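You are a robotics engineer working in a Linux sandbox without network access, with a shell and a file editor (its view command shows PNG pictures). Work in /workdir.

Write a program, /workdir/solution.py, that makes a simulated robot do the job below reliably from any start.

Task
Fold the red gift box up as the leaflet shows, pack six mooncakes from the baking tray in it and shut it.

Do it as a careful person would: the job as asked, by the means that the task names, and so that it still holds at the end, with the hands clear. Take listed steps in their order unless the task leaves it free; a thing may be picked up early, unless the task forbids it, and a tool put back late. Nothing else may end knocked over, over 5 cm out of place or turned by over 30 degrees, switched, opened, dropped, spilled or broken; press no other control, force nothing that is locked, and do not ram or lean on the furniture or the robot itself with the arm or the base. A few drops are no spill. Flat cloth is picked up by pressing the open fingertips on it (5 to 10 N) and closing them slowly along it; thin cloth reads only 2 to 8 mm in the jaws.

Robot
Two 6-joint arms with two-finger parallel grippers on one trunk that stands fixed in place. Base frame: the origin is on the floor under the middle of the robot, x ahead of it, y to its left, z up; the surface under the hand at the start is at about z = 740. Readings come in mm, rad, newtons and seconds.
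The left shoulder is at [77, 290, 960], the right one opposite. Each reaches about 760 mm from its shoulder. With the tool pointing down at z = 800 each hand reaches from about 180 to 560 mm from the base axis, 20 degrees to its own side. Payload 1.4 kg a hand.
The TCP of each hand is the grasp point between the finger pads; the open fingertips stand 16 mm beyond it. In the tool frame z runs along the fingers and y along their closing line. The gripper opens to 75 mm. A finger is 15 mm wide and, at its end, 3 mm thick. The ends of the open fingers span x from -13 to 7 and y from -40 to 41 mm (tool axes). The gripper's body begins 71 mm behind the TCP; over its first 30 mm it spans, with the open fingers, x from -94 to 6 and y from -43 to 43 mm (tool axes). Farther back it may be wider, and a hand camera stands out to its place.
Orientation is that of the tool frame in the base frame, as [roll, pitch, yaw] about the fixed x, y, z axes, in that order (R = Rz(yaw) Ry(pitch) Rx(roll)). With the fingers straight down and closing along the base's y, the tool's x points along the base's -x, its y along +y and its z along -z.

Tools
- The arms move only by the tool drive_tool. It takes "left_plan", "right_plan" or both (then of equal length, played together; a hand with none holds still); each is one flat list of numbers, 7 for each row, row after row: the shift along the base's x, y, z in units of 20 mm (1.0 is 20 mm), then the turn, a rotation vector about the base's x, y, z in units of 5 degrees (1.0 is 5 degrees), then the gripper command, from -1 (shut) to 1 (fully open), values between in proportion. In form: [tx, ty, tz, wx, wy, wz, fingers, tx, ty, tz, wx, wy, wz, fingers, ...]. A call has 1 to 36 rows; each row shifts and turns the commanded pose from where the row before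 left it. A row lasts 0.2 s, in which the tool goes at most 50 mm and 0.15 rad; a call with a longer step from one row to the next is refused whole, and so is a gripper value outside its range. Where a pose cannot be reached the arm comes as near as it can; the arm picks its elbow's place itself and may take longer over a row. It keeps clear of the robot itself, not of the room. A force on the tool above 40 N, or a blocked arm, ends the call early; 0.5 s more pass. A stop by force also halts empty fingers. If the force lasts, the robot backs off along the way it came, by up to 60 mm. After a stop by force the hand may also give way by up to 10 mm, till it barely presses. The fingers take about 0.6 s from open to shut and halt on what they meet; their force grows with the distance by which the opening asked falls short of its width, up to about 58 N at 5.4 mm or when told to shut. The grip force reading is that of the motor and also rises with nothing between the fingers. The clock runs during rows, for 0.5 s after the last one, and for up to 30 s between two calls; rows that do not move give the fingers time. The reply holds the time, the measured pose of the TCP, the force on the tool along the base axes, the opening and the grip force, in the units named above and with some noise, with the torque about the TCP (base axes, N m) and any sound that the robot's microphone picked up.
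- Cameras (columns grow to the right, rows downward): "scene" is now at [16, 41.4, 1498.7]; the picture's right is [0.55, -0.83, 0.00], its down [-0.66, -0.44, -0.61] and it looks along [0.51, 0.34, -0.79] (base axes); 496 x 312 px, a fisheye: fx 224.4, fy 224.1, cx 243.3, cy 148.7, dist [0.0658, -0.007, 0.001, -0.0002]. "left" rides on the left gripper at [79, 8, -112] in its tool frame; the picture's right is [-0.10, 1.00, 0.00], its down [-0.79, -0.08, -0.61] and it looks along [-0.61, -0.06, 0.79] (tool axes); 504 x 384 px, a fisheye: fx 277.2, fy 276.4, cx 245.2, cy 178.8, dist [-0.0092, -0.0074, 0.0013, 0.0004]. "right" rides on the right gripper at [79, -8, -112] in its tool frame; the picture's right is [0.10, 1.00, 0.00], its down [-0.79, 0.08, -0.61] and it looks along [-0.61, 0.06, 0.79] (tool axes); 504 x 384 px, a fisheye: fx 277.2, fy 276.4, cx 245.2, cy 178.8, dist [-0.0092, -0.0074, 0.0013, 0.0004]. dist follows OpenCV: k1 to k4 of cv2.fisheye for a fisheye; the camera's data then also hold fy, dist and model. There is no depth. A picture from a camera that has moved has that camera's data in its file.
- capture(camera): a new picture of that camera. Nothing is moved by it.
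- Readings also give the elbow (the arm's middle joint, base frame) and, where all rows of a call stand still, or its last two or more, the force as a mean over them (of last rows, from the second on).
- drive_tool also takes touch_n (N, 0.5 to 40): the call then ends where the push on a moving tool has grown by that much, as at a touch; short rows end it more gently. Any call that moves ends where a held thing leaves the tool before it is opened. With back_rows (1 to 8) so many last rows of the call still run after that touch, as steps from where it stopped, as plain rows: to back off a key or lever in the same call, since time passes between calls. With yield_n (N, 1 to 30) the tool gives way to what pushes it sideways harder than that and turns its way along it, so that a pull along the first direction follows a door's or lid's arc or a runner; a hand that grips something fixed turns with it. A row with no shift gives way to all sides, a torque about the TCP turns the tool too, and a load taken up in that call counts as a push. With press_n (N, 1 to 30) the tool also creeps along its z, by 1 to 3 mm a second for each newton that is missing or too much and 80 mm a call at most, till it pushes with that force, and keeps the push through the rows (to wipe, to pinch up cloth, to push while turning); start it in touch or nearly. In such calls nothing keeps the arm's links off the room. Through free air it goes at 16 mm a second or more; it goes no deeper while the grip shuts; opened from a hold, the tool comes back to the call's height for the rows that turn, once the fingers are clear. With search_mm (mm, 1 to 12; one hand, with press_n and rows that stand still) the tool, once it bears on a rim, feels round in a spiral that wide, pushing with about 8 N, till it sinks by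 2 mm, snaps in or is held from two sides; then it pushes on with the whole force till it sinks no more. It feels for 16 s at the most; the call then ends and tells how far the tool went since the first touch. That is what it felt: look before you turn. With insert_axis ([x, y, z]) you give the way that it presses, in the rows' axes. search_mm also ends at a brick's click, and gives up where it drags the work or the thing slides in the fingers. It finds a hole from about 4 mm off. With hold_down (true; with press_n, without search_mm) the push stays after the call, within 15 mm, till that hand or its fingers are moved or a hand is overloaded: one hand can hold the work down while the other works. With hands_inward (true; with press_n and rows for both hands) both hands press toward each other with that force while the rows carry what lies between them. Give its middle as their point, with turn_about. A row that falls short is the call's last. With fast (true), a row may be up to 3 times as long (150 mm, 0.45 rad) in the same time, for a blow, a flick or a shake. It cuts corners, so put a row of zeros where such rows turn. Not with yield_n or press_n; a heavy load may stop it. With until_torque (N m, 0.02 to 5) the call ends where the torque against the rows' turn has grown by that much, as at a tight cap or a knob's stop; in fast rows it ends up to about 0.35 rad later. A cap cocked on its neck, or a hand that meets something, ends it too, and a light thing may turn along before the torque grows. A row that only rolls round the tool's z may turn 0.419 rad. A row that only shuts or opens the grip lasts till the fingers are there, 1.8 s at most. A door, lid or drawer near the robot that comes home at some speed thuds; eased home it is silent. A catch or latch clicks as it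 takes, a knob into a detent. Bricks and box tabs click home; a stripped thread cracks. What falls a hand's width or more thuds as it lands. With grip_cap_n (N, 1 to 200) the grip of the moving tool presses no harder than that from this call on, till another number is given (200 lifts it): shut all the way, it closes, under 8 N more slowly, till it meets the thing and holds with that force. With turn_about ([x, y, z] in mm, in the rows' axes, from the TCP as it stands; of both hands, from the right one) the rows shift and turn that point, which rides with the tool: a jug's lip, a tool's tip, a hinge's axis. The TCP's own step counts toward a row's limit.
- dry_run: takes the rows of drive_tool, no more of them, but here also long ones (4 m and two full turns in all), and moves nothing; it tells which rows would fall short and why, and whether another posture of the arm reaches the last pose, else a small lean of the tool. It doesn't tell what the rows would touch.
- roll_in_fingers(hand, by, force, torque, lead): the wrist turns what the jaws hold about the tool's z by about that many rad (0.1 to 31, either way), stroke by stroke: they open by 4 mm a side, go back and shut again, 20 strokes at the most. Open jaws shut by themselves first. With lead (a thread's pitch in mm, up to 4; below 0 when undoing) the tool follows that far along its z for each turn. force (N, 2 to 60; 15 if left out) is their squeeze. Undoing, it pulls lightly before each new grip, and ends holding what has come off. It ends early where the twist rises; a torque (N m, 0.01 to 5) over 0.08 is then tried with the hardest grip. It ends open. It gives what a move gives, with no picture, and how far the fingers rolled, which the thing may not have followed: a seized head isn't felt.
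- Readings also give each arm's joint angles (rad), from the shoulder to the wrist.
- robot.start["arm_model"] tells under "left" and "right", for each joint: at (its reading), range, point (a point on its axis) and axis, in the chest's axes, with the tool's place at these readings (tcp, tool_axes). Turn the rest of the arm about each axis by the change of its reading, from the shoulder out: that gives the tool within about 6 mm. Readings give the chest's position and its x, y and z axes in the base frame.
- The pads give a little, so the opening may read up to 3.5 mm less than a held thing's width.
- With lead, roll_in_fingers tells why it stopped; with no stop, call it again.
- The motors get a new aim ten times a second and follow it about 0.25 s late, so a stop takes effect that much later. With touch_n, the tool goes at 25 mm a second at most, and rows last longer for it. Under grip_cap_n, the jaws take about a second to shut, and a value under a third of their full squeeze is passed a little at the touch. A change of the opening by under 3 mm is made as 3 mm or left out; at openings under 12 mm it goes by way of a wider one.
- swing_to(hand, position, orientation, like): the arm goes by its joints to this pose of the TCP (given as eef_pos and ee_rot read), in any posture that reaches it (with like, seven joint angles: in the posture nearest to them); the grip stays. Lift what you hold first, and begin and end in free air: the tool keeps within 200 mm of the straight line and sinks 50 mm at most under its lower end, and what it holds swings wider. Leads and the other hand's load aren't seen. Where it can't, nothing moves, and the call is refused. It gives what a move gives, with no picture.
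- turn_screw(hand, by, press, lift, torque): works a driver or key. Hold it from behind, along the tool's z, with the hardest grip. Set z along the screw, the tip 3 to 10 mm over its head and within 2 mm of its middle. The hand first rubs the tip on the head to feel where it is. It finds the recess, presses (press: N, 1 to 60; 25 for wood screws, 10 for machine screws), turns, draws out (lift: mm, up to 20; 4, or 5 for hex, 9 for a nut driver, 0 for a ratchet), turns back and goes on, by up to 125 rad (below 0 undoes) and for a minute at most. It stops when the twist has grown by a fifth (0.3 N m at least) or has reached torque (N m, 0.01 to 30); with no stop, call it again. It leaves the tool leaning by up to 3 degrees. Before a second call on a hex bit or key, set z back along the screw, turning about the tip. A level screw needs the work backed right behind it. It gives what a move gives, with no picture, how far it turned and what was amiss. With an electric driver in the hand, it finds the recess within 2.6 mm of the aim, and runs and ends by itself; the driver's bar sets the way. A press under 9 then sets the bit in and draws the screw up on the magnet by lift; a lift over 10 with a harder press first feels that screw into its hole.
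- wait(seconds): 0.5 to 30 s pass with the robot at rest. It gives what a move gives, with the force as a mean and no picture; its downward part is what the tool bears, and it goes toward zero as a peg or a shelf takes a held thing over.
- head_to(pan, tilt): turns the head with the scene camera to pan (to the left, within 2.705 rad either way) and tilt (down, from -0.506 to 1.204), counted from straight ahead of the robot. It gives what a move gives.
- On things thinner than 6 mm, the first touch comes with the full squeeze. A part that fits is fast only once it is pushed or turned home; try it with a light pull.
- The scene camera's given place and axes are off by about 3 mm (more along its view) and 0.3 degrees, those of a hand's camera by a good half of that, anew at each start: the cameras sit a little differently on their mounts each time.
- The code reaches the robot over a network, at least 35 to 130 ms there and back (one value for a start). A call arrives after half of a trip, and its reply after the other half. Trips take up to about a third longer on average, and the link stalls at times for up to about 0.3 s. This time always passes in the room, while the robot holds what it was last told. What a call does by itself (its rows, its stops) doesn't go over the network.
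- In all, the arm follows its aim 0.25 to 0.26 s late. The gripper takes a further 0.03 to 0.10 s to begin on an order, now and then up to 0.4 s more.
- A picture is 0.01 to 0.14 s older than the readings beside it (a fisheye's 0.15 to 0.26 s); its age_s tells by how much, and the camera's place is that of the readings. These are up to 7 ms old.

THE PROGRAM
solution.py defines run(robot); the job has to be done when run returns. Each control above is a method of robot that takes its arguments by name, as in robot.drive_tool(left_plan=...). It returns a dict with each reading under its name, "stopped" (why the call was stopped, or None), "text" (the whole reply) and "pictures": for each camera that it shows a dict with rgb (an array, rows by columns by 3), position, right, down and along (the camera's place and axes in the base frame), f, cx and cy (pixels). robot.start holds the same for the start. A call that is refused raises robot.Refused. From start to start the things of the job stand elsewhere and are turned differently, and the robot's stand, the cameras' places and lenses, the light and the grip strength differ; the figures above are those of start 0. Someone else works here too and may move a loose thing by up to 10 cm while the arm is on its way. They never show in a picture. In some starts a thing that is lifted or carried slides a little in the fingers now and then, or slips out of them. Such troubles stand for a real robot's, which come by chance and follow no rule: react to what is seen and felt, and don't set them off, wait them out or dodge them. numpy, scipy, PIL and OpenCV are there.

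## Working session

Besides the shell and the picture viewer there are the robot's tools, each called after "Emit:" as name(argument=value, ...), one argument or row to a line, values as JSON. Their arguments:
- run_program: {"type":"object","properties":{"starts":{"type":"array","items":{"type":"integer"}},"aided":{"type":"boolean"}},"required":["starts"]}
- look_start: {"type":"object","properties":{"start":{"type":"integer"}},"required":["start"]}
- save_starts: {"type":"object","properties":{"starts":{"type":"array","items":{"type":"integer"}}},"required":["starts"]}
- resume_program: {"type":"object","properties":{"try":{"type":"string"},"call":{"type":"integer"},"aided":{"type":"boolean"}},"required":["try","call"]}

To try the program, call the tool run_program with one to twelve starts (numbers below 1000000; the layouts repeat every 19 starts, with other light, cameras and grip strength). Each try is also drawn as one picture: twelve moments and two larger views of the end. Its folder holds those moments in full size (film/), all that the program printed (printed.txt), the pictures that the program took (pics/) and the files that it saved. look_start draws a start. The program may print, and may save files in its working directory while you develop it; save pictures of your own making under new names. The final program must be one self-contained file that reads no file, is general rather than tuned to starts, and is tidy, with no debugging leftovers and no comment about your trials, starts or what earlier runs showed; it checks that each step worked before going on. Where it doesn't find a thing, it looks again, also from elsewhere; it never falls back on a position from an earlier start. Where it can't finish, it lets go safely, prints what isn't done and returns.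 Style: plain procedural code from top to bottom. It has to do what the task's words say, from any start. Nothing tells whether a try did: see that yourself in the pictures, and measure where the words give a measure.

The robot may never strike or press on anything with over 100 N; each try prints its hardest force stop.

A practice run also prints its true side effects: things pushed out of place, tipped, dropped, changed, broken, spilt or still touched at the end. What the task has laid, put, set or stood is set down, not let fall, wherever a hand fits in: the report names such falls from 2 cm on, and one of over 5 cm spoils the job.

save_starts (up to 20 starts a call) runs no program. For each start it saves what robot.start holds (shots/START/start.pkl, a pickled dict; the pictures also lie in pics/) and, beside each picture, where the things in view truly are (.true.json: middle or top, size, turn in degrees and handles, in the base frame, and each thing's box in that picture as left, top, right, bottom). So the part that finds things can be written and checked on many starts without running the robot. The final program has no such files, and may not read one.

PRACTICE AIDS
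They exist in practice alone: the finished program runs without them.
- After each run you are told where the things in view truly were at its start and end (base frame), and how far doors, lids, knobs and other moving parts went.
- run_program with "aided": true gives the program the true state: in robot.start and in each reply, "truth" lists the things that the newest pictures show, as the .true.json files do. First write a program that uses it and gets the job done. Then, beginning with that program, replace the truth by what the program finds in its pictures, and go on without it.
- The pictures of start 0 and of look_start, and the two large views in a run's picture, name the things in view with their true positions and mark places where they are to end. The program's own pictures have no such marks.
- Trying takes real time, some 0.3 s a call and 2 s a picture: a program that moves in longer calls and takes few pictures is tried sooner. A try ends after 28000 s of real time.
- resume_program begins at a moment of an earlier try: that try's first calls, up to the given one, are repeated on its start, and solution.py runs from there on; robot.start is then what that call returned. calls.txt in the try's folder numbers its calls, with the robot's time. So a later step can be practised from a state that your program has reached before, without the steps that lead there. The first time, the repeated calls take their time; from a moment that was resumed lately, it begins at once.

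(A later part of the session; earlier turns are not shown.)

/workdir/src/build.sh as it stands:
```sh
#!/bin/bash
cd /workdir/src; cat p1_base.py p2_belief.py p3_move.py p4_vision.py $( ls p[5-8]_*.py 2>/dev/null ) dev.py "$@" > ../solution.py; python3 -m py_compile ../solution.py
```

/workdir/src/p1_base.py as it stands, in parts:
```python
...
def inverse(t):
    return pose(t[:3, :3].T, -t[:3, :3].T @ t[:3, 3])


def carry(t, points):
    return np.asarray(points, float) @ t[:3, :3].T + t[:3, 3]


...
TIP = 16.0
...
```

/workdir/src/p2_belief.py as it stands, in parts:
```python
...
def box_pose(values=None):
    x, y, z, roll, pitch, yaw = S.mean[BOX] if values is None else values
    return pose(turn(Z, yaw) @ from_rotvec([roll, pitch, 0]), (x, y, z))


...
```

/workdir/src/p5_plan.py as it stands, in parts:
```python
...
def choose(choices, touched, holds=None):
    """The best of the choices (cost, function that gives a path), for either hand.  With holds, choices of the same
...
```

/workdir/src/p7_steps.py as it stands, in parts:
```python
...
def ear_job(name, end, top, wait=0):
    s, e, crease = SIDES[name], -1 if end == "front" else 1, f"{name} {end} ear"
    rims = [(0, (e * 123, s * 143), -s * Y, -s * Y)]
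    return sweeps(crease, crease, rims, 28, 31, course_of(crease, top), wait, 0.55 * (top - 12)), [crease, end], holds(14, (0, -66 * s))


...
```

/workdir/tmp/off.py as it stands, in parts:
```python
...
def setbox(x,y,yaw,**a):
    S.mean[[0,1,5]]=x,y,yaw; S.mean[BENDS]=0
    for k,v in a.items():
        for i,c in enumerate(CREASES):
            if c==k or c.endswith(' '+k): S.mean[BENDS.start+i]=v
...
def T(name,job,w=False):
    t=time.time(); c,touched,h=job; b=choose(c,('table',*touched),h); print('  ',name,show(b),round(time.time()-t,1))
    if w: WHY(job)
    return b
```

```bash
cat > /workdir/tmp/t2.py <<'E'
exec(open('/workdir/tmp/off.py').read())
for p in [(438,181,18)]:
    setbox(*p,side=80)
    for n,e in (('left','front'),('right','back')): T(n+e,ear_job(n,e,155),1)
    job=ear_job('left','back',155); st=choose(job[0],('table',*job[1]),job[2])[2]
    B=inverse(box_pose())
    for w in st(): print(carry(B@w.tool,TIP*Z), B[:3,:3]@w.push, {k:round(v) for k,v in w.angles.items()})
E
python3 /workdir/tmp/t2.py
```

```text
   leftfront NONE 0.6
      left [('J6+', 12, -12), ('J6-', 7, -35), ('J3+', 5, -2), ('left side/fing@7', 3, 0), ('plateaim@2', 3, -3), ('plateaim@1', 3, -36), ('left side/fing@6', 2, -8), ('left side/body@6', 1, -8), ('left side/body@8', 1, -12)]
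      right [('J3-', 42, -47)]
   rightback NONE 0.4
      left [('J3-', 40, -19), ('J6-', 2, -6)]
      right [('J3-', 33, -3), ('J6+', 5, -44), ('J6-', 4, -40)]
[123.  118.4  90.9] [0. 0. 0.] {'left back ear': 0}
[123.  118.4  20.9] [0. 0. 0.] {'left back ear': 0}
[123.  118.4  10.9] [0. 0. 0.] {'left back ear': 0}
[123.  106.4  11.3] [ 0.  -0.6  0.1] {'left back ear': 0}
[122.4  94.5  13.4] [-0.3 -1.2  0.2] {'left back ear': 16}
[118.8  82.9  15.4] [-0.7 -1.1  0.2] {'left back ear': 31}
[112.3  72.3  17.3] [-0.9 -0.9  0.2] {'left back ear': 46}
[103.   63.4  18.9] [-1.1 -0.6  0.1] {'left back ear': 62}
[91.4 57.1 20. ] [-1.3 -0.3  0. ] {'left back ear': 78}
[78.3 44.9 23.8] [-1.3  0.1 -0. ] {'left back ear': 93}
[65.3 45.3 24.3] [-1.2  0.4 -0.2] {'left back ear': 108}
[52.6 49.1 24.3] [-1.1  0.7 -0.3] {'left back ear': 124}
[41.1 56.2 23.5] [-0.8  0.9 -0.4] {'left back ear': 140}
[31.9 66.2 22. ] [-0.5  1.1 -0.5] {'left back ear': 155}
[41.1 56.2 23.5] [0. 0. 0.] {'left back ear': 140}
[52.6 49.1 24.3] [0. 0. 0.] {'left back ear': 124}
[65.3 45.3 24.3] [0. 0. 0.] {'left back ear': 108}
[78.3 44.9 23.8] [0. 0. 0.] {'left back ear': 93}
[102.2  59.1  20. ] [0. 0. 0.] {'left back ear': 79}
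[102.2  59.1  90. ] [0. 0. 0.] {'left back ear': 79}
```

```bash
cd /workdir; ls; wc -l src/*; cat build.sh; cat src/p1_base.py
```

```text
__pycache__
last.sh
pics
runs
shots
solution.py
src
start0
sum.sh
tmp
    2 src/build.sh
   62 src/dev.py
  232 src/p1_base.py
  106 src/p2_belief.py
  122 src/p3_move.py
  271 src/p4_vision.py
  188 src/p5_plan.py
  221 src/p6_strokes.py
  118 src/p7_steps.py
   29 src/x1.py
   14 src/x2.py
   23 src/x3.py
   11 src/x4.py
   27 src/x5.py
   14 src/x6.py
   23 src/x7.py
   16 src/x8.py
    3 src/x9.py
   51 src/xc.py
 1533 total
"""Fold the red gift box, pack six mooncakes from the tray in it and shut it.

Lengths are in mm.  The box frame has its origin on the table under the middle of the box's
floor, u (x) toward the lid, v (y) to the left and z up.  Poses are 4 x 4 matrices.
"""
from functools import partial
from types import SimpleNamespace

import cv2
import numpy as np
from scipy.ndimage import gaussian_filter, map_coordinates
from scipy.spatial.transform import Rotation

HANDS = ("left", "right")
TABLE = 740.0
X, Y, Z = np.eye(3)


class Failed(Exception):
    """A step did not work out and cannot be repaired."""


# ---------------------------------------------------------------- geometry

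def unit(v):
    v = np.asarray(v, float)
    return v / (np.linalg.norm(v, axis=-1, keepdims=True) + 1e-12)


def turn(axis, degrees):
    """Rotation matrix about a unit axis."""
    x, y, z = axis
    k = np.array([[0, -z, y], [z, 0, -x], [-y, x, 0]])
    a = np.radians(degrees)
    return np.eye(3) + np.sin(a) * k + (1 - np.cos(a)) * k @ k


def from_rotvec(w):
    """Rotation matrix of a rotation vector given in degrees."""
    return turn(unit(w), np.linalg.norm(w))


def to_rotvec(rot):
    """Rotation vector of a matrix, in degrees."""
    s = np.array([rot[2, 1] - rot[1, 2], rot[0, 2] - rot[2, 0], rot[1, 0] - rot[0, 1]]) / 2
    c = (np.trace(rot) - 1) / 2
    if c < -0.9:
        return Rotation.from_matrix(rot).as_rotvec(degrees=True)
    return unit(s) * np.degrees(np.arctan2(np.linalg.norm(s), c))


def pose(rot=np.eye(3), place=(0, 0, 0)):
    t = np.eye(4)
    t[:3, :3], t[:3, 3] = rot, place
    return t


def inverse(t):
    return pose(t[:3, :3].T, -t[:3, :3].T @ t[:3, 3])


def carry(t, points):
    return np.asarray(points, float) @ t[:3, :3].T + t[:3, 3]


def about(point, axis, degrees):
    """The motion that turns about the line through a point."""
    rot = turn(axis, degrees)
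    return pose(rot, point - rot @ point)


def shifted(t, by):
    return pose(t[:3, :3], t[:3, 3] + by)


def nudged(t, step):
    """Shift a pose by step[:3] and turn it about its own origin by step[3:]."""
    return pose(from_rotvec(step[3:]) @ t[:3, :3], t[:3, 3] + step[:3])


def difference(a, b):
    """The step that nudges pose b into pose a."""
    return np.r_[a[:3, 3] - b[:3, 3], to_rotvec(a[:3, :3] @ b[:3, :3].T)]


# ---------------------------------------------------------------- the arms

JOINTS = [0, 1, 3, 4, 5, 6]
TIP = 16.0
DOWN = np.diag([-1.0, 1.0, -1.0])
SHOULDER, UPPER_ARM, FOREARM, CRANK, WRIST, HAND, HAND_SIDE = 20.0, 264.0, 245.0, 60.0, 74.0, 166.3, 44.0


def arm_from(hand, model, chest):
    """An arm with all its joints at zero: a point and the axis of each joint, and the tool's pose."""
    s = 1 if hand == "left" else -1
    base = np.array([*model["point"][0][:2], model["point"][1][2]]) + chest
    links = [0 * X, SHOULDER * X, UPPER_ARM * Z, FOREARM * Z - CRANK * X, WRIST * Z, 0 * X]
    points = base + np.cumsum(links, 0)
    return SimpleNamespace(side=s, base=base, range=np.degrees(model["range"])[JOINTS], points=points,
                           axes=np.array([-s * Z, Y, Y, Y, -s * X, Y]),
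                           tool=pose(turn(X, 90 * s), points[5] + (HAND_SIDE, -s * HAND, 0)))


def chain(arm, q):
    """Tool pose, and a point and the axis of each joint, at joint angles q (degrees)."""
    rot, shift = np.eye(3), np.zeros(3)
    points, axes = np.empty((6, 3)), np.empty((6, 3))
    for i in range(6):
        points[i], axes[i] = rot @ arm.points[i] + shift, rot @ arm.axes[i]
        rot = rot @ turn(arm.axes[i], q[i])
        shift = points[i] - rot @ arm.points[i]
    return pose(rot, shift) @ arm.tool, points, axes


def joints_for(arm, tool):
    """Joint angles for a tool pose or an array of them.  They may lie outside the joints' ranges."""
    x, z = tool[..., :3, 0], tool[..., :3, 2]
    wrist = tool[..., :3, 3] - HAND * z - HAND_SIDE * x - arm.base
    out = unit(wrist * (1, 1, 0))
    pitch = np.arctan2((z * out).sum(-1), z[..., 2]) % (2 * np.pi)
    swing = np.arccos(np.clip(-arm.side * (z * np.cross(Z, out)).sum(-1), -1, 1))
    up = np.cos(pitch)[..., None] * out - np.sin(pitch)[..., None] * Z
    roll = np.arctan2(-arm.side * (np.cross(up, x) * z).sum(-1), (up * x).sum(-1))
    ahead, high = (wrist * out).sum(-1) - SHOULDER - WRIST * np.sin(pitch), wrist[..., 2] - WRIST * np.cos(pitch)
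    fore = np.hypot(FOREARM, CRANK)
    c = (ahead ** 2 + high ** 2 - UPPER_ARM ** 2 - fore ** 2) / (2 * UPPER_ARM * fore)
    bend = np.arccos(np.clip(c, -1, 1)) - np.maximum(c - 1, 0)
    shoulder = np.arctan2(ahead, high) - np.arctan2(fore * np.sin(bend), UPPER_ARM + fore * np.cos(bend))
    elbow = bend + np.arctan2(CRANK, FOREARM)
    pan = -arm.side * np.arctan2(out[..., 1], out[..., 0])
    return np.degrees(np.stack([pan, shoulder, elbow, pitch - shoulder - elbow, swing, roll], -1))


def slack(arm, q):
    """By how many degrees the joints stay off their stops, and the elbow off a stretched arm."""
    low = np.maximum(arm.range[:, 0], (-180, -180, 25, -180, 10, -180))
    high = np.minimum(arm.range[:, 1], (180, 180, 180, 180, 170, 180))
    return np.minimum(q - low, high - q).min(-1)


def weight_on_joints(tool, points, axes):
    """Rough torque of the arm's own weight about each joint, N m."""
    centres = [(points[1] + points[2]) / 2, (points[2] + points[3]) / 2, points[4], (points[5] + tool[:3, 3]) / 2]
    torque = np.zeros(6)
    for centre, mass, last in zip(centres, (1.4, 1.0, 0.8, 0.8), (2, 3, 4, 6)):
        arm = centre - points[:last]
        torque[:last] -= 9.81e-3 * mass * (axes[:last, 0] * arm[:, 1] - axes[:last, 1] * arm[:, 0])
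    return torque


# What an arm's readings hide: joint offsets, sag, play, an offset of the tool, an offset of the
# whole arm, the seat of the camera, and a remainder that changes from pose to pose.
OFFSET, SAG, PLAY, TOOL, STAND, SEAT, REST = (slice(6 * i, 6 * i + 6) for i in range(7))
ARM_SPREAD = np.r_[1.2, 1, 1.5, 2, 1.2, 2,  0, 0.06, 0.12, 0.5, 0.5, 0.5,  [0.08] * 6,  3, 3, 4, 0.3, 0.3, 0.8,
                   3, 3, 3, 0.3, 0.5, 0.3,  1.5, 1.5, 1.5, 0.2, 0.2, 0.2,  0.7, 0.7, 0.5, 0.12, 0.12, 0.12]
ARM_USUAL = np.zeros(42)
ARM_USUAL[SAG] = 0, 0.06, 0.05, 0.5, 0.6, 0.6


def true_tool(arm, q, read, sense, hidden):
    """Where the tool really is when it reads so, its joints having last turned in this sense."""
    tool, points, axes = chain(arm, q)
    bent = chain(arm, q + hidden[OFFSET] + hidden[SAG] * weight_on_joints(tool, points, axes) + hidden[PLAY] * sense)[0]
    real = nudged(read, difference(bent, tool)) @ nudged(np.eye(4), hidden[TOOL])
    middle = np.array([350, 130, TABLE])
    real = shifted(nudged(np.eye(4), hidden[STAND]) @ shifted(real, -middle), middle)
    return nudged(real, hidden[REST])


def gripper_parts(gap):
    """Convex pieces of the gripper in the tool frame: two fingers in two pieces each, body, wrist, camera."""
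    def slab(x0, x1, y0, y1, z):
        return [(x, y, z) for x in (x0, x1) for y in (y0, y1)]
    parts = []
    for s in (1, -1):
        y = s * gap / 2
        knuckle = slab(-28, 6, y, y + s * 7, -13)
        parts.append(slab(-6, 6, y, y + s * 2, TIP) + knuckle)
        parts.append(knuckle + slab(-62, 6, y, y + s * 22, -50) + slab(-94, 6, y, y + s * 23, -70))
    parts.append(slab(-94, 6, -43, 43, -62) + slab(-94, 6, -43, 43, -95))
    parts.append(slab(-78, -10, -34, 34, -95) + slab(-78, -10, -34, 34, -200))
    parts.append(slab(64, 98, -22, 22, -100) + slab(64, 98, -22, 22, -135) + slab(-15, -10, -6, 6, -130))
    return [np.array(p, float) for p in parts]


# ---------------------------------------------------------------- the box

CARD = 3.0


def both_ways(half):
    return half + [(u, -v) for u, v in half[::-1]]


def blank_panels():
    """Each panel of the flat blank: its parent, a point and the axis of its crease, its outline."""
    panels = {
        "floor": (None, (0, 0), Y, both_ways([(-76.5, 101.5), (76.5, 101.5)])),
        "front": ("floor", (-76.5, 0), Y, both_ways([(-125.5, 103), (-76.5, 103)])),
        "top": ("front", (-125.5, 0), Y, both_ways([(-132.4, 99), (-125.5, 99)])),
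        "inner": ("top", (-132.4, 0), Y, both_ways([(-179, 38.5), (-182, 39.5), (-182, 71), (-179, 73), (-179, 96.3), (-132.4, 99)])),
        "back": ("floor", (76.5, 0), -Y, both_ways([(76.5, 102), (125.7, 102)])),
        "lid": ("back", (125.7, 0), -Y, both_ways([(125.7, 97), (270, 97)])),
        "flap": ("lid", (270, 0), -Y, both_ways([(270, 91.8), (311, 81)])),
    }
    for name, s in (("left", 1), ("right", -1)):
        sided = {
            "side": ("floor", (0, 101.5), s * X, [(-73.3, 101.5), (-73.3, 151.2), (73.3, 151.2), (73.3, 101.5)]),
            "front ear": (name + " side", (-73.3, 127), Y, [(-73.3, 105), (-132.3, 105), (-132.3, 139.5), (-110, 149.2), (-73.3, 149.2)]),
            "back ear": (name + " side", (73.3, 127), -Y, [(73.3, 105), (73.3, 149.2), (108, 149.2), (130.4, 139.5), (130.4, 105)]),
            "wing": ("lid", (198, 97), s * X, [(132.5, 97), (133.5, 102), (139.4, 110.7), (147.5, 120.2), (162, 130.4),
                                               (178.7, 138.6), (247.4, 138.6), (263.5, 97)]),
        }
        for part, (parent, (u, v), axis, outline) in sided.items():
            panels[f"{name} {part}"] = (parent, (u, s * v), axis, [(a, s * b) for a, b in outline][::s])
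    return {name: SimpleNamespace(parent=parent, pivot=np.array([*pivot, CARD / 2]), axis=axis, outline=np.array(outline, float))
            for name, (parent, pivot, axis, outline) in panels.items()}


PANELS = blank_panels()
CREASES = list(PANELS)[1:]


def panel_poses(angles):
    """For each panel, the motion from the flat blank to its place, with creases bent by these angles."""
    poses = {"floor": np.eye(4)}
    for name in CREASES:
        p = PANELS[name]
        poses[name] = poses[p.parent] @ about(p.pivot, p.axis, angles.get(name, 0.0))
    return poses
cat: build.sh: No such file or directory
```

```bash
cd /workdir; cat src/p2_belief.py src/p3_move.py
```

```text
# ---------------------------------------------------------------- what the program knows

# One Gaussian belief holds the box's pose, its creases, the seat of the head's camera and what
# each arm's readings hide.  Every picture refines it.
BOX, BENDS, HEAD = slice(0, 6), slice(6, 20), slice(20, 26)
ARMS = {"left": slice(26, 68), "right": slice(68, 110)}
SHAPE = ["x", "y", "z", "roll", "pitch", "yaw", *CREASES]
S = SimpleNamespace()
FLEX = 0.09


def begin(robot):
    S.robot, S.now = robot, robot.start
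    S.arm = {h: arm_from(h, robot.start["arm_model"][h], np.array(robot.start["chest position"])) for h in HANDS}
    S.aim = {h: read_pose(h) for h in HANDS}
    S.gap = {h: S.now[h + "_finger_gap"] for h in HANDS}
    S.sense = {h: np.zeros(6) for h in HANDS}
    S.goal = {h: None for h in HANDS}
    S.blocks, S.things = {}, {}
    S.mean = np.r_[350, 150, TABLE, np.zeros(23), ARM_USUAL, ARM_USUAL]
    S.cov = np.diag(np.r_[100, 100, 0.05, 0.01, 0.01, 45, [0.3] * 14, 2.5, 2.5, 4, 0.3, 0.3, 0.3, ARM_SPREAD, ARM_SPREAD] ** 2)


def read_pose(hand):
    return pose(Rotation.from_euler("xyz", S.now[hand + "_ee_rot"]).as_matrix(), S.now[hand + "_eef_pos"])


def read_joints(hand):
    return joints_for(S.arm[hand], read_pose(hand))


def tool_pose(hand):
    """The true pose of the tool.  Under load the links flex by a share of what the joints give."""
    arm, q = S.arm[hand], read_joints(hand)
    strain = joints_for(arm, S.aim[hand]) - q
    strain -= np.clip(strain, -1, 1)
    flexed = nudged(read_pose(hand), difference(chain(arm, q - FLEX * strain)[0], chain(arm, q)[0]))
    return true_tool(arm, q, flexed, S.sense[hand], S.mean[ARMS[hand]])


def box_pose(values=None):
    x, y, z, roll, pitch, yaw = S.mean[BOX] if values is None else values
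    return pose(turn(Z, yaw) @ from_rotvec([roll, pitch, 0]), (x, y, z))


def bends():
    return dict(zip(CREASES, S.mean[BENDS]))


def forget(index, value, spread):
    """Replace one entry of the belief by a fresh guess."""
    S.cov[index, :] = S.cov[:, index] = 0
    S.mean[index], S.cov[index, index] = value, spread ** 2


def expect(name, value, spread):
    forget(SHAPE.index(name), value, spread)


def shape_with(changes):
    """The box's pose and creases as believed, but for these changes."""
    return np.array([changes.get(name, value) for name, value in zip(SHAPE, S.mean)])


def box_may_have_moved(by):
    for index, spread in ((0, by), (1, by), (5, by / 2.5)):
        S.cov[index, index] += spread ** 2


def take_reply(reply):
    """Note new readings.  The pose-dependent remainder of an arm's error fades as the arm moves."""
    before = {h: read_joints(h) for h in HANDS}
    S.now = reply
    for h in HANDS:
        moved = read_joints(h) - before[h]
        S.sense[h] = np.clip(S.sense[h] + moved / 0.3, -1, 1)
        keep = np.exp(-np.linalg.norm(moved) / 40)
        rest = np.arange(110)[ARMS[h]][REST]
        S.mean[rest] *= keep
        S.cov[rest, :] *= keep
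        S.cov[:, rest] *= keep
        S.cov[rest, rest] += (1 - keep ** 2) * ARM_SPREAD[REST] ** 2



def learn(error, spread):
    """Update the belief by one measurement: error() tells how far the belief is off it."""
    mean, now = S.mean, error()
    slope = np.zeros(len(mean))
    for i, step in enumerate(0.05 * np.eye(len(mean))):
        S.mean = mean + step
        slope[i] = (error() - now) / 0.05
    gain = S.cov @ slope / (slope @ S.cov @ slope + spread ** 2)
    S.mean, S.cov = mean - gain * now, S.cov - np.outer(gain, slope @ S.cov)


def fingertips(hand):
    """The true corners of both fingers' ends."""
    half = S.now[hand + "_finger_gap"] / 2
    return carry(tool_pose(hand), [(x, s * y, TIP) for x in (-6, 6) for s in (1, -1) for y in (half, half + 2)])


def rests_on(hand, level):
    """Learn from a hand whose lowest fingertip bears on something this high above the table."""
    learn(lambda: fingertips(hand)[:, 2].min() - TABLE - level, 0.8)

# ---------------------------------------------------------------- moving

LAG = np.array([0.22, 0.72, 0.55, 0.6, 0.58, 0.45])      # degrees that friction holds each joint back
GIVE = np.array([0.72, 0.72, 0.72, 5.7, 5.7, 5.7])      # degrees that each joint yields per N m


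def step_to(tool, gap=None, push=(0, 0, 0), speed=110, angles=None, then=None):
    """A waypoint: true tool pose, opening, force to press with there (N), speed on the way (mm/s),
    the creases that have changed by then, and a function of the hand to call on arrival."""
    return SimpleNamespace(tool=tool, gap=gap, push=np.array(push, float), speed=speed, angles=angles or {}, then=then)


def joints_to_reach(hand, tool):
    """The joint readings at which the tool truly has this pose."""
    arm, hidden = S.arm[hand], S.mean[ARMS[hand]]
    q = joints_for(arm, tool)
    for _ in range(2):
        read = chain(arm, q)[0]
        q = joints_for(arm, nudged(tool, difference(read, true_tool(arm, q, read, S.sense[hand], hidden))))
    return q


def aim_for(hand, q, sense, push):
    """The pose to command so that the soft arm comes to rest at q, pressing with this force."""
    arm = S.arm[hand]
    tool, points, axes = chain(arm, q)
    torque = np.cross(axes, carry(tool, TIP * Z) - points) @ push / 1000
    return within_range(arm, q + LAG * sense + (1 + FLEX) * GIVE * torque)


def within_range(arm, q):
    return chain(arm, np.clip(q, np.maximum(arm.range[:, 0] + 1.2, (-180, -180, 17, -180, -180, -180)), arm.range[:, 1] - 1.2))[0]


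def rows_through(hand, waypoints, counts):
    """Commanded poses and openings, one for each row, along the waypoints."""
    last = S.goal[hand] or step_to(tool_pose(hand))
    q, sense, gap, rows = read_joints(hand), S.sense[hand].copy(), S.gap[hand], []
    for point, count in zip(waypoints, counts):
        step, gap_end = difference(point.tool, last.tool), gap if point.gap is None else point.gap
        for t in np.arange(1, count + 1) / count:
            before, q = q, joints_to_reach(hand, nudged(last.tool, t * step))
            if slack(S.arm[hand], q) < -6:
                raise Failed(f"the {hand} hand cannot reach {np.round(point.tool[:3, 3])} {q}")
            sense = np.clip(sense + (q - before) / 0.15, -1, 1)
            rows.append((aim_for(hand, q, sense, last.push + t * (point.push - last.push)), gap + t * (gap_end - gap)))
        last, gap = point, gap_end
    return rows


def send(rows, **options):
    """Play rows of commanded poses and openings, given for one hand or both."""
    steps = {}
    for hand, sequence in rows.items():
        poses = [S.aim[hand]] + [aim for aim, _ in sequence]
        steps[hand] = [difference(b, a) for a, b in zip(poses, poses[1:])]
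    plans = {hand: [] for hand in rows}
    for i in range(len(next(iter(rows.values())))):
        pieces = int(max(max(np.linalg.norm(s[i][:3]) / 48, np.linalg.norm(s[i][3:]) / 8.3) for s in steps.values())) + 1
        for hand in rows:
            opening = np.clip(rows[hand][i][1] / 37.5 - 1, -1, 1)
            plans[hand] += [[*(steps[hand][i][:3] / 20 / pieces), *(steps[hand][i][3:] / 5 / pieces), opening]] * pieces
    for first in range(0, len(next(iter(plans.values()))), 36):
        reply = S.robot.drive_tool(**{h + "_plan": np.ravel(p[first:first + 36]).tolist() for h, p in plans.items()}, **options)
        take_reply(reply)
        if reply["stopped"] or "out of reach" in reply["text"]:
            for hand in HANDS if reply["stopped"] else rows:
                S.aim[hand], S.goal[hand] = read_pose(hand), None
            trace("drive", reply, rows)
            return False
        if first + 36 < len(next(iter(plans.values()))): S.calls += 1
    for hand, sequence in rows.items():
        S.aim[hand], S.gap[hand] = sequence[-1]
    trace("drive", reply, rows)
    return True


def move(paths, **options):
    """Take one hand or both through their waypoints, in step with each other."""
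    counts = []
    for i in range(len(next(iter(paths.values())))):
        need = 1
        for hand, path in paths.items():
            last = path[i - 1] if i else S.goal[hand] or step_to(tool_pose(hand))
            step = difference(path[i].tool, last.tool)
            gap = next((p.gap for p in path[:i][::-1] if p.gap is not None), S.gap[hand])
            squeeze = 0 if path[i].gap is None else abs(path[i].gap - gap)
            far = max(np.linalg.norm(step[:3]), 3.2 * np.linalg.norm(step[3:]), squeeze, 2 * np.linalg.norm(path[i].push - last.push))
            need = max(need, int(np.ceil(far / (0.2 * path[i].speed))))
        counts.append(need)
    rows = {hand: rows_through(hand, path, counts) for hand, path in paths.items()}
    for hand, path in paths.items():
        S.goal[hand] = path[-1]
    return send(rows, **options)


def go(hand, *waypoints, **options):
    return move({hand: list(waypoints)}, **options)


def settle(hand, tolerance=1.0, tries=4):
    """In free air: creep joint by joint until the tool is where it was sent."""
    arm, goal = S.arm[hand], S.goal[hand]
    for _ in range(tries):
        if np.linalg.norm(carry(tool_pose(hand), TIP * Z) - carry(goal.tool, TIP * Z)) < tolerance:
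            return
        q = read_joints(hand)
        aimed = joints_for(arm, S.aim[hand])
        error = joints_to_reach(hand, goal.tool) - q
        lead = aimed - q
        against = np.maximum(0.7 * LAG - lead * np.sign(error), 0)
        ahead = aimed + np.where(np.abs(error) > 0.06, error + against * np.sign(error), 0)
        send({hand: [(within_range(arm, ahead), S.gap[hand])] * 2})



def anchor(hand):
    """In free air: make the arm's aim known again after a call was cut short."""
    take_reply(S.robot.swing_to(hand=hand, position=list(S.now[hand + "_eef_pos"]), orientation=list(S.now[hand + "_ee_rot"]),
                                like=list(S.now[hand + "_joint angles"])))
    S.aim[hand], S.goal[hand] = read_pose(hand), None
```

```bash
cd /workdir; cat src/p4_vision.py
```

```text
# ---------------------------------------------------------------- seeing

def project(view, points):
    """Pixels of base-frame points in a fisheye picture."""
    q = (np.asarray(points, float) - view.pose[:3, 3]) @ view.pose[:3, :3]
    r = np.hypot(q[..., 0], q[..., 1]) + 1e-9
    a = np.arctan2(r, q[..., 2])
    d = a * np.polyval([*view.dist[::-1], 1], np.minimum(a, 1.6) ** 2) / r
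    return view.centre + view.focal * q[..., :2] * d[..., None]


def rays(view, pixels):
    p = (np.asarray(pixels, float) - view.centre) / view.focal
    d = np.linalg.norm(p, axis=-1) + 1e-9
    a = d
    for _ in range(8):
        a = d / np.polyval([*view.dist[::-1], 1], a ** 2)
    return np.concatenate([p * (np.sin(a) / d)[..., None], np.cos(a)[..., None]], -1) @ view.pose[:3, :3].T


def on_level(view, pixels, z):
    r = rays(view, pixels)
    return view.pose[:3, 3] + r * ((z - view.pose[2, 3]) / np.minimum(r[..., 2], -1e-3))[..., None]


def camera_pose(view, mean):
    """Where the camera truly stood, under these values of the belief."""
    if view.name == "scene":
        return view.given @ nudged(np.eye(4), mean[HEAD])
    hidden = mean[ARMS[view.name]]
    tool = true_tool(S.arm[view.name], view.q, view.read, view.sense, hidden)
    return tool @ inverse(view.read) @ view.given @ nudged(np.eye(4), hidden[SEAT])


def fill_hull(mask, view, corners):
    """Mark in a mask what a convex body covers."""
    t = np.linspace(0, 1, 5)[:, None, None, None]
    points = (corners[:, None] * t + corners[None] * (1 - t)).reshape(-1, 3)
    points = points[unit(points - view.pose[:3, 3]) @ view.pose[:3, 2] > 0.1]
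    if len(points) > 3:
        cv2.fillConvexPoly(mask, cv2.convexHull(project(view, points).round().astype(np.int32)), 1)


def robot_mask(view):
    """The pixels that the robot itself may cover, and the lens's black corners."""
    mask = np.zeros(view.rgb.shape[:2], np.uint8)
    cube = np.array([(x, y, z) for x in (-1, 1) for y in (-1, 1) for z in (-1, 1)])
    for hand in HANDS:
        tool, parts = tool_pose(hand), gripper_parts(S.now[hand + "_finger_gap"])
        for part in parts[:-1] if hand == view.name else parts:
            fill_hull(mask, view, carry(tool, part))
        if hand != view.name:
            points = chain(S.arm[hand], read_joints(hand))[1]
                fill_hull(mask, view, np.vstack([a + 36 * cube, b + 36 * cube]))
    if view.name == "scene":
        for y in range(-350, 400, 100):
            fill_hull(mask, view, cube * (90, 50, 14) + (89, y, 848))
    black = (cv2.blur(view.rgb.max(2), (3, 3)) < 10).astype(np.uint8)
    return cv2.dilate(mask | black, np.ones((5, 5) if view.name == "scene" else (9, 9), np.uint8)) > 0


def take_picture(name):
    """A picture with its camera's pose, a map of how red each pixel is, and the robot's mask."""
    reply = S.robot.capture(camera=name)
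    shot = reply["pictures"][name]
    axes = Rotation.from_matrix(np.transpose([shot["right"], shot["down"], shot["along"]])).as_matrix()
    view = SimpleNamespace(name=name, rgb=np.asarray(shot["rgb"]), given=pose(axes, shot["position"]), dist=shot["dist"],
                           focal=np.array([shot["f"], shot["fy"]]), centre=np.array([shot["cx"], shot["cy"]]))
    if name != "scene":
        view.q, view.read, view.sense = read_joints(name), read_pose(name), S.sense[name].copy()
    view.pose = camera_pose(view, S.mean)
    view.smooth = gaussian_filter(view.rgb.astype(np.float32), (0.6, 0.6, 0))
    view.hidden = robot_mask(view)
    r, g, b = np.moveaxis(view.smooth, 2, 0)
    view.red = (r - g > 0.38 * r) & (r - g > 12) & (g - b < 0.5 * (r - g))
    trace("picture", reply, view)
    return view


def edge_samples():
    """Points along the cut edges of the blank and its slots: panel, place and outward direction."""
    samples = []
    for index, panel in enumerate(PANELS.values()):
        outline = panel.outline
        for a, b in zip(outline, np.roll(outline, -1, 0)):
            length, along = np.linalg.norm(b - a), unit(b - a)
            for s in np.linspace(3, length - 3, int(length / 5)) if length > 8 else ():
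                samples.append((index, *(a + s * along), -along[1], along[0]))
    samples = np.array(samples)
    return samples[:, 0].astype(int), samples[:, 1:3], samples[:, 3:5]


EDGE_PANEL, EDGE_PLACE, EDGE_OUT = edge_samples()


def placed_panels(box, angles):
    """The pose of each panel in the base frame, as one array."""
    return box_pose(box) @ np.array(list(panel_poses(dict(zip(CREASES, angles))).values()))


def box_silhouette(view, panels):
    """The box as it would look: for each pixel (at twice the resolution) whether card covers it."""
    mask = np.zeros(np.multiply(view.rgb.shape[:2], 2), np.uint8)
    t = np.linspace(0, 1, 8, endpoint=False)[None, :, None]
    for place, panel in zip(panels, PANELS.values()):
        rim = (panel.outline[:, None] * (1 - t) + np.roll(panel.outline, -1, 0)[:, None] * t).reshape(-1, 2)
        for z in (0, CARD / 2, CARD):
            pixels = project(view, carry(place, np.c_[rim, np.full(len(rim), z)]))
            cv2.fillPoly(mask, [np.round(32 * pixels + 8).astype(np.int32)], 1, shift=4)
    return mask


def at_pixels(image, pixels, order=0, outside=0):
    return map_coordinates(image, [pixels[..., 1], pixels[..., 0]], order=order, cval=outside)


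def outline_points(view, panels):
    """The edge samples that lie on the box's outline in this view: panel, place in it, pixel, outward normal."""
    places = panels[EDGE_PANEL]

    def pixel(flat, z):
        local = np.c_[flat, np.broadcast_to(z, len(flat))]
        return project(view, np.einsum("nij,nj->ni", places[:, :3, :3], local) + places[:, :3, 3])
    middle = pixel(EDGE_PLACE, CARD / 2)
    along = pixel(EDGE_PLACE + EDGE_OUT[:, ::-1] * (1, -1), CARD / 2) - middle
    normal = unit(along[:, ::-1] * (1, -1))
    normal *= np.sign(((pixel(EDGE_PLACE + EDGE_OUT, CARD / 2) - middle) * normal).sum(1))[:, None]
    z = np.where(((pixel(EDGE_PLACE, CARD) - middle) * normal).sum(1) > 0, CARD, 0)
    pixels = pixel(EDGE_PLACE, z)
    card = box_silhouette(view, panels)
    good = np.linalg.norm(along, axis=1) > 0.08
    for s, covered in ((-1.5, 1), (1.5, 0), (3.5, 0)):
        good &= (at_pixels(card, 2 * (pixels + s * normal) + 0.5, outside=2) == covered)
        good &= at_pixels(view.hidden.view(np.uint8), pixels + s * normal, outside=1) == 0
    return EDGE_PANEL[good], np.c_[EDGE_PLACE, z][good], pixels[good], normal[good]


def find_edges(view, pixels, normals, reach):
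    """Along each normal, the nearest place within reach where red card ends: offset, and whether found."""
    s = np.arange(-np.ceil(reach.max()) - 3, np.ceil(reach.max()) + 3.1, 0.5)
    line = pixels[:, None] + s[None, :, None] * normals[:, None]
    r, g, b = (at_pixels(view.smooth[..., i], line, 1, np.nan) for i in range(3))
    red, hidden = r - g, at_pixels(view.hidden.view(np.uint8), line, outside=1) > 0
    share = red / (r + 8)
    ends = (share[:, :-10] > 0.36) & (g - b < 0.5 * red)[:, :-10] & (red[:, 10:] < 0.45 * red[:, :-10]) & (share[:, 10:] < 0.27)
    ends &= ~hidden[:, 10:] & ~hidden[:, :-10] & (np.abs(s[5:-5]) <= reach[:, None])
    score = np.where(ends, np.nan_to_num(red[:, 4:-6] - red[:, 6:-4]) / (1 + (s[5:-5] / reach[:, None]) ** 2), 0)
    best = score.argmax(1)
    window = red[np.arange(len(best))[:, None], best[:, None] + np.arange(11)]
    inside = (window - window[:, -1:]) / (window[:, :1] - window[:, -1:] + 1e-6)
    offset = s[best] - 0.25 + 0.5 * np.clip(inside, -0.2, 1.2).sum(1)
    return np.nan_to_num(offset), (score.max(1) > 0) & np.isfinite(offset)


def fit_box(view):
    """Fit camera pose, box pose and creases to the box's outline in a picture, starting from the belief."""
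    view.pose = start = camera_pose(view, S.mean)
    link = np.zeros((26, 110))
    link[6:, :20] = np.eye(20)
    for i in np.arange(110)[HEAD if view.name == "scene" else ARMS[view.name]]:
        link[:6, i] = difference(camera_pose(view, S.mean + 0.1 * np.eye(110)[i]), start) / 0.1
    prior = link @ S.cov @ link.T + 1e-6 * np.eye(26)
    firm, spread, y = np.linalg.inv(prior), prior, np.zeros(26)

    def place(y):
        view.pose = nudged(start, y[:6])
        return placed_panels(S.mean[BOX] + y[6:12], S.mean[BENDS] + y[12:])
    for shrink in (1, 0.7, 0.5, 0.35, 0.2, 0.1, 0, 0):
        panel, local, pixels, normals = outline_points(view, place(y))
        if len(panel) < 12:
            view.pose = start
            return None
        jac = np.empty((len(panel), 26))
        for i in range(26):
            places = place(y + 0.05 * np.eye(26)[i])[panel]
            moved = project(view, np.einsum("nij,nj->ni", places[:, :3, :3], local) + places[:, :3, 3])
            jac[:, i] = ((moved - pixels) * normals).sum(1) / 0.05
        doubt = np.sqrt(np.einsum("ni,ij,nj->n", jac, spread + shrink ** 2 * prior, jac))
        reach = np.clip(2.5 * doubt, 2.5, 40)
        offset, found = find_edges(view, pixels, normals, reach)
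        step = np.zeros(26)
        for scale in (1, 0.5, 0.25, 0.15):
            weight = found / (1 + ((offset - jac @ step) / np.maximum(scale * reach, 0.5)) ** 2) ** 2
            information = (jac.T * weight) @ jac
            spread = np.linalg.inv(firm + information)
            step = spread @ (jac.T @ (weight * offset) - firm @ y)
        y = y + step
    place(y)
    agree = found & (np.abs(offset - jac @ step) < 1.2)
    return SimpleNamespace(y=y, gain=S.cov @ link.T @ firm, shrink=prior - spread, agree=agree, panel=panel,
                           pixels=pixels, surprise=y @ firm @ y)


def accept(fit):
    S.mean = S.mean + fit.gain @ fit.y
    S.cov = S.cov - fit.gain @ fit.shrink @ fit.gain.T
    S.cov = (S.cov + S.cov.T) / 2


def finger_rims(gap):
    """Points on the outline of both fingers as their own camera sees it (tool frame), and the way along it."""
    rims = []
    for s in (1, -1):
        corners = np.array([(6, 22, -50), (6, 7, -13), (6, 1.7, TIP), (6, 0, TIP), (-6, 0, TIP), (-28, 0, -13)])
        corners = (corners + (0, gap / 2, 0)) * (1, s, 1)
        for i, count in ((0, 6), (1, 12), (4, 12)):
            a, b = corners[i], corners[i + 1]
            rims += [(a + t * (b - a), s * unit(b - a)) for t in np.linspace(0.15, 0.85, count)]
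    return np.array(rims)[:, 0], np.array(rims)[:, 1]


def fit_fingers(view):
    """Learn how the camera sits on its hand from the fingers' outline against the red card."""
    index = np.arange(110)[ARMS[view.name]][SEAT]
    points, along = finger_rims(S.now[view.name + "_finger_gap"])
    prior, y, mount = S.cov[np.ix_(index, index)], np.zeros(6), inverse(view.read) @ view.given

    def pixels(y, points):
        lens = SimpleNamespace(**{**vars(view), "pose": mount @ nudged(np.eye(4), S.mean[index] + y)})
        return project(lens, points)
    bare = SimpleNamespace(smooth=view.smooth, hidden=np.zeros_like(view.hidden))
    for reach in (9, 5, 2.5):
        here = pixels(y, points)
        inward = unit((pixels(y, points + along) - here)[:, ::-1] * (1, -1))
        offset, found = find_edges(bare, here, inward, np.full(len(here), reach))
        jac = np.transpose([((pixels(y + 0.05 * e, points) - here) * inward).sum(1) / 0.05 for e in np.eye(6)])
        weight = found / (1 + (2 * offset / reach) ** 2) ** 2
        spread = np.linalg.inv(np.linalg.inv(prior) + (jac.T * weight) @ jac)
        y = y + spread @ (jac.T @ (weight * offset) - np.linalg.solve(prior, y))
    trace("fingers", offset, found)
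    if found.sum() > 15:
        accept(SimpleNamespace(y=y, gain=S.cov[:, index] @ np.linalg.inv(prior), shrink=prior - spread))


def search_box(view):
    """Find the box anywhere on the table, with its creases as believed, by the red area it covers."""
    small = view.red[::2, ::2].astype(np.float32) - 0.5
    small[view.hidden[::2, ::2]] = 0
    points = []
    for place, panel in zip(panel_poses(bends()).values(), PANELS.values()):
        low, high = panel.outline.min(0), panel.outline.max(0)
        grid = np.mgrid[low[0] + 4:high[0]:16, low[1] + 4:high[1]:16].reshape(2, -1).T
        grid = grid[[cv2.pointPolygonTest(panel.outline.astype(np.float32), tuple(p), False) > 0 for p in grid]]
        points.append(carry(place, np.c_[grid, np.zeros(len(grid))]))
    points = np.vstack(points)
    best = (-np.inf, None)
    places = np.mgrid[150:640:12, -150:480:12].reshape(2, -1).T
    for yaw in range(-60, 110, 5):
        cloud = points @ turn(Z, yaw).T + TABLE * Z
        score = at_pixels(small, project(view, cloud[None] + np.c_[places, 0 * places[:, 0]][:, None]) / 2).sum(1)
        best = max(best, (score.max(), (*places[score.argmax()], yaw)))
    for index, value, spread in zip((0, 1, 5), best[1], (10, 10, 4)):
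        forget(index, value, spread)
    return best[0] / len(points)


def look(name):
    """Take a picture and learn from it.  Returns the share of the box's outline that was where the fit has it."""
    view = take_picture(name)
    if name != "scene" and S.now[name + "_finger_gap"] > 70:
        fit_fingers(view)
    fit = fit_box(view)
    trace("fit", fit, view)
    if fit is None:
        return 0.0
    if fit.agree.mean() > 0.5:
        accept(fit)
    return fit.agree.mean()
```

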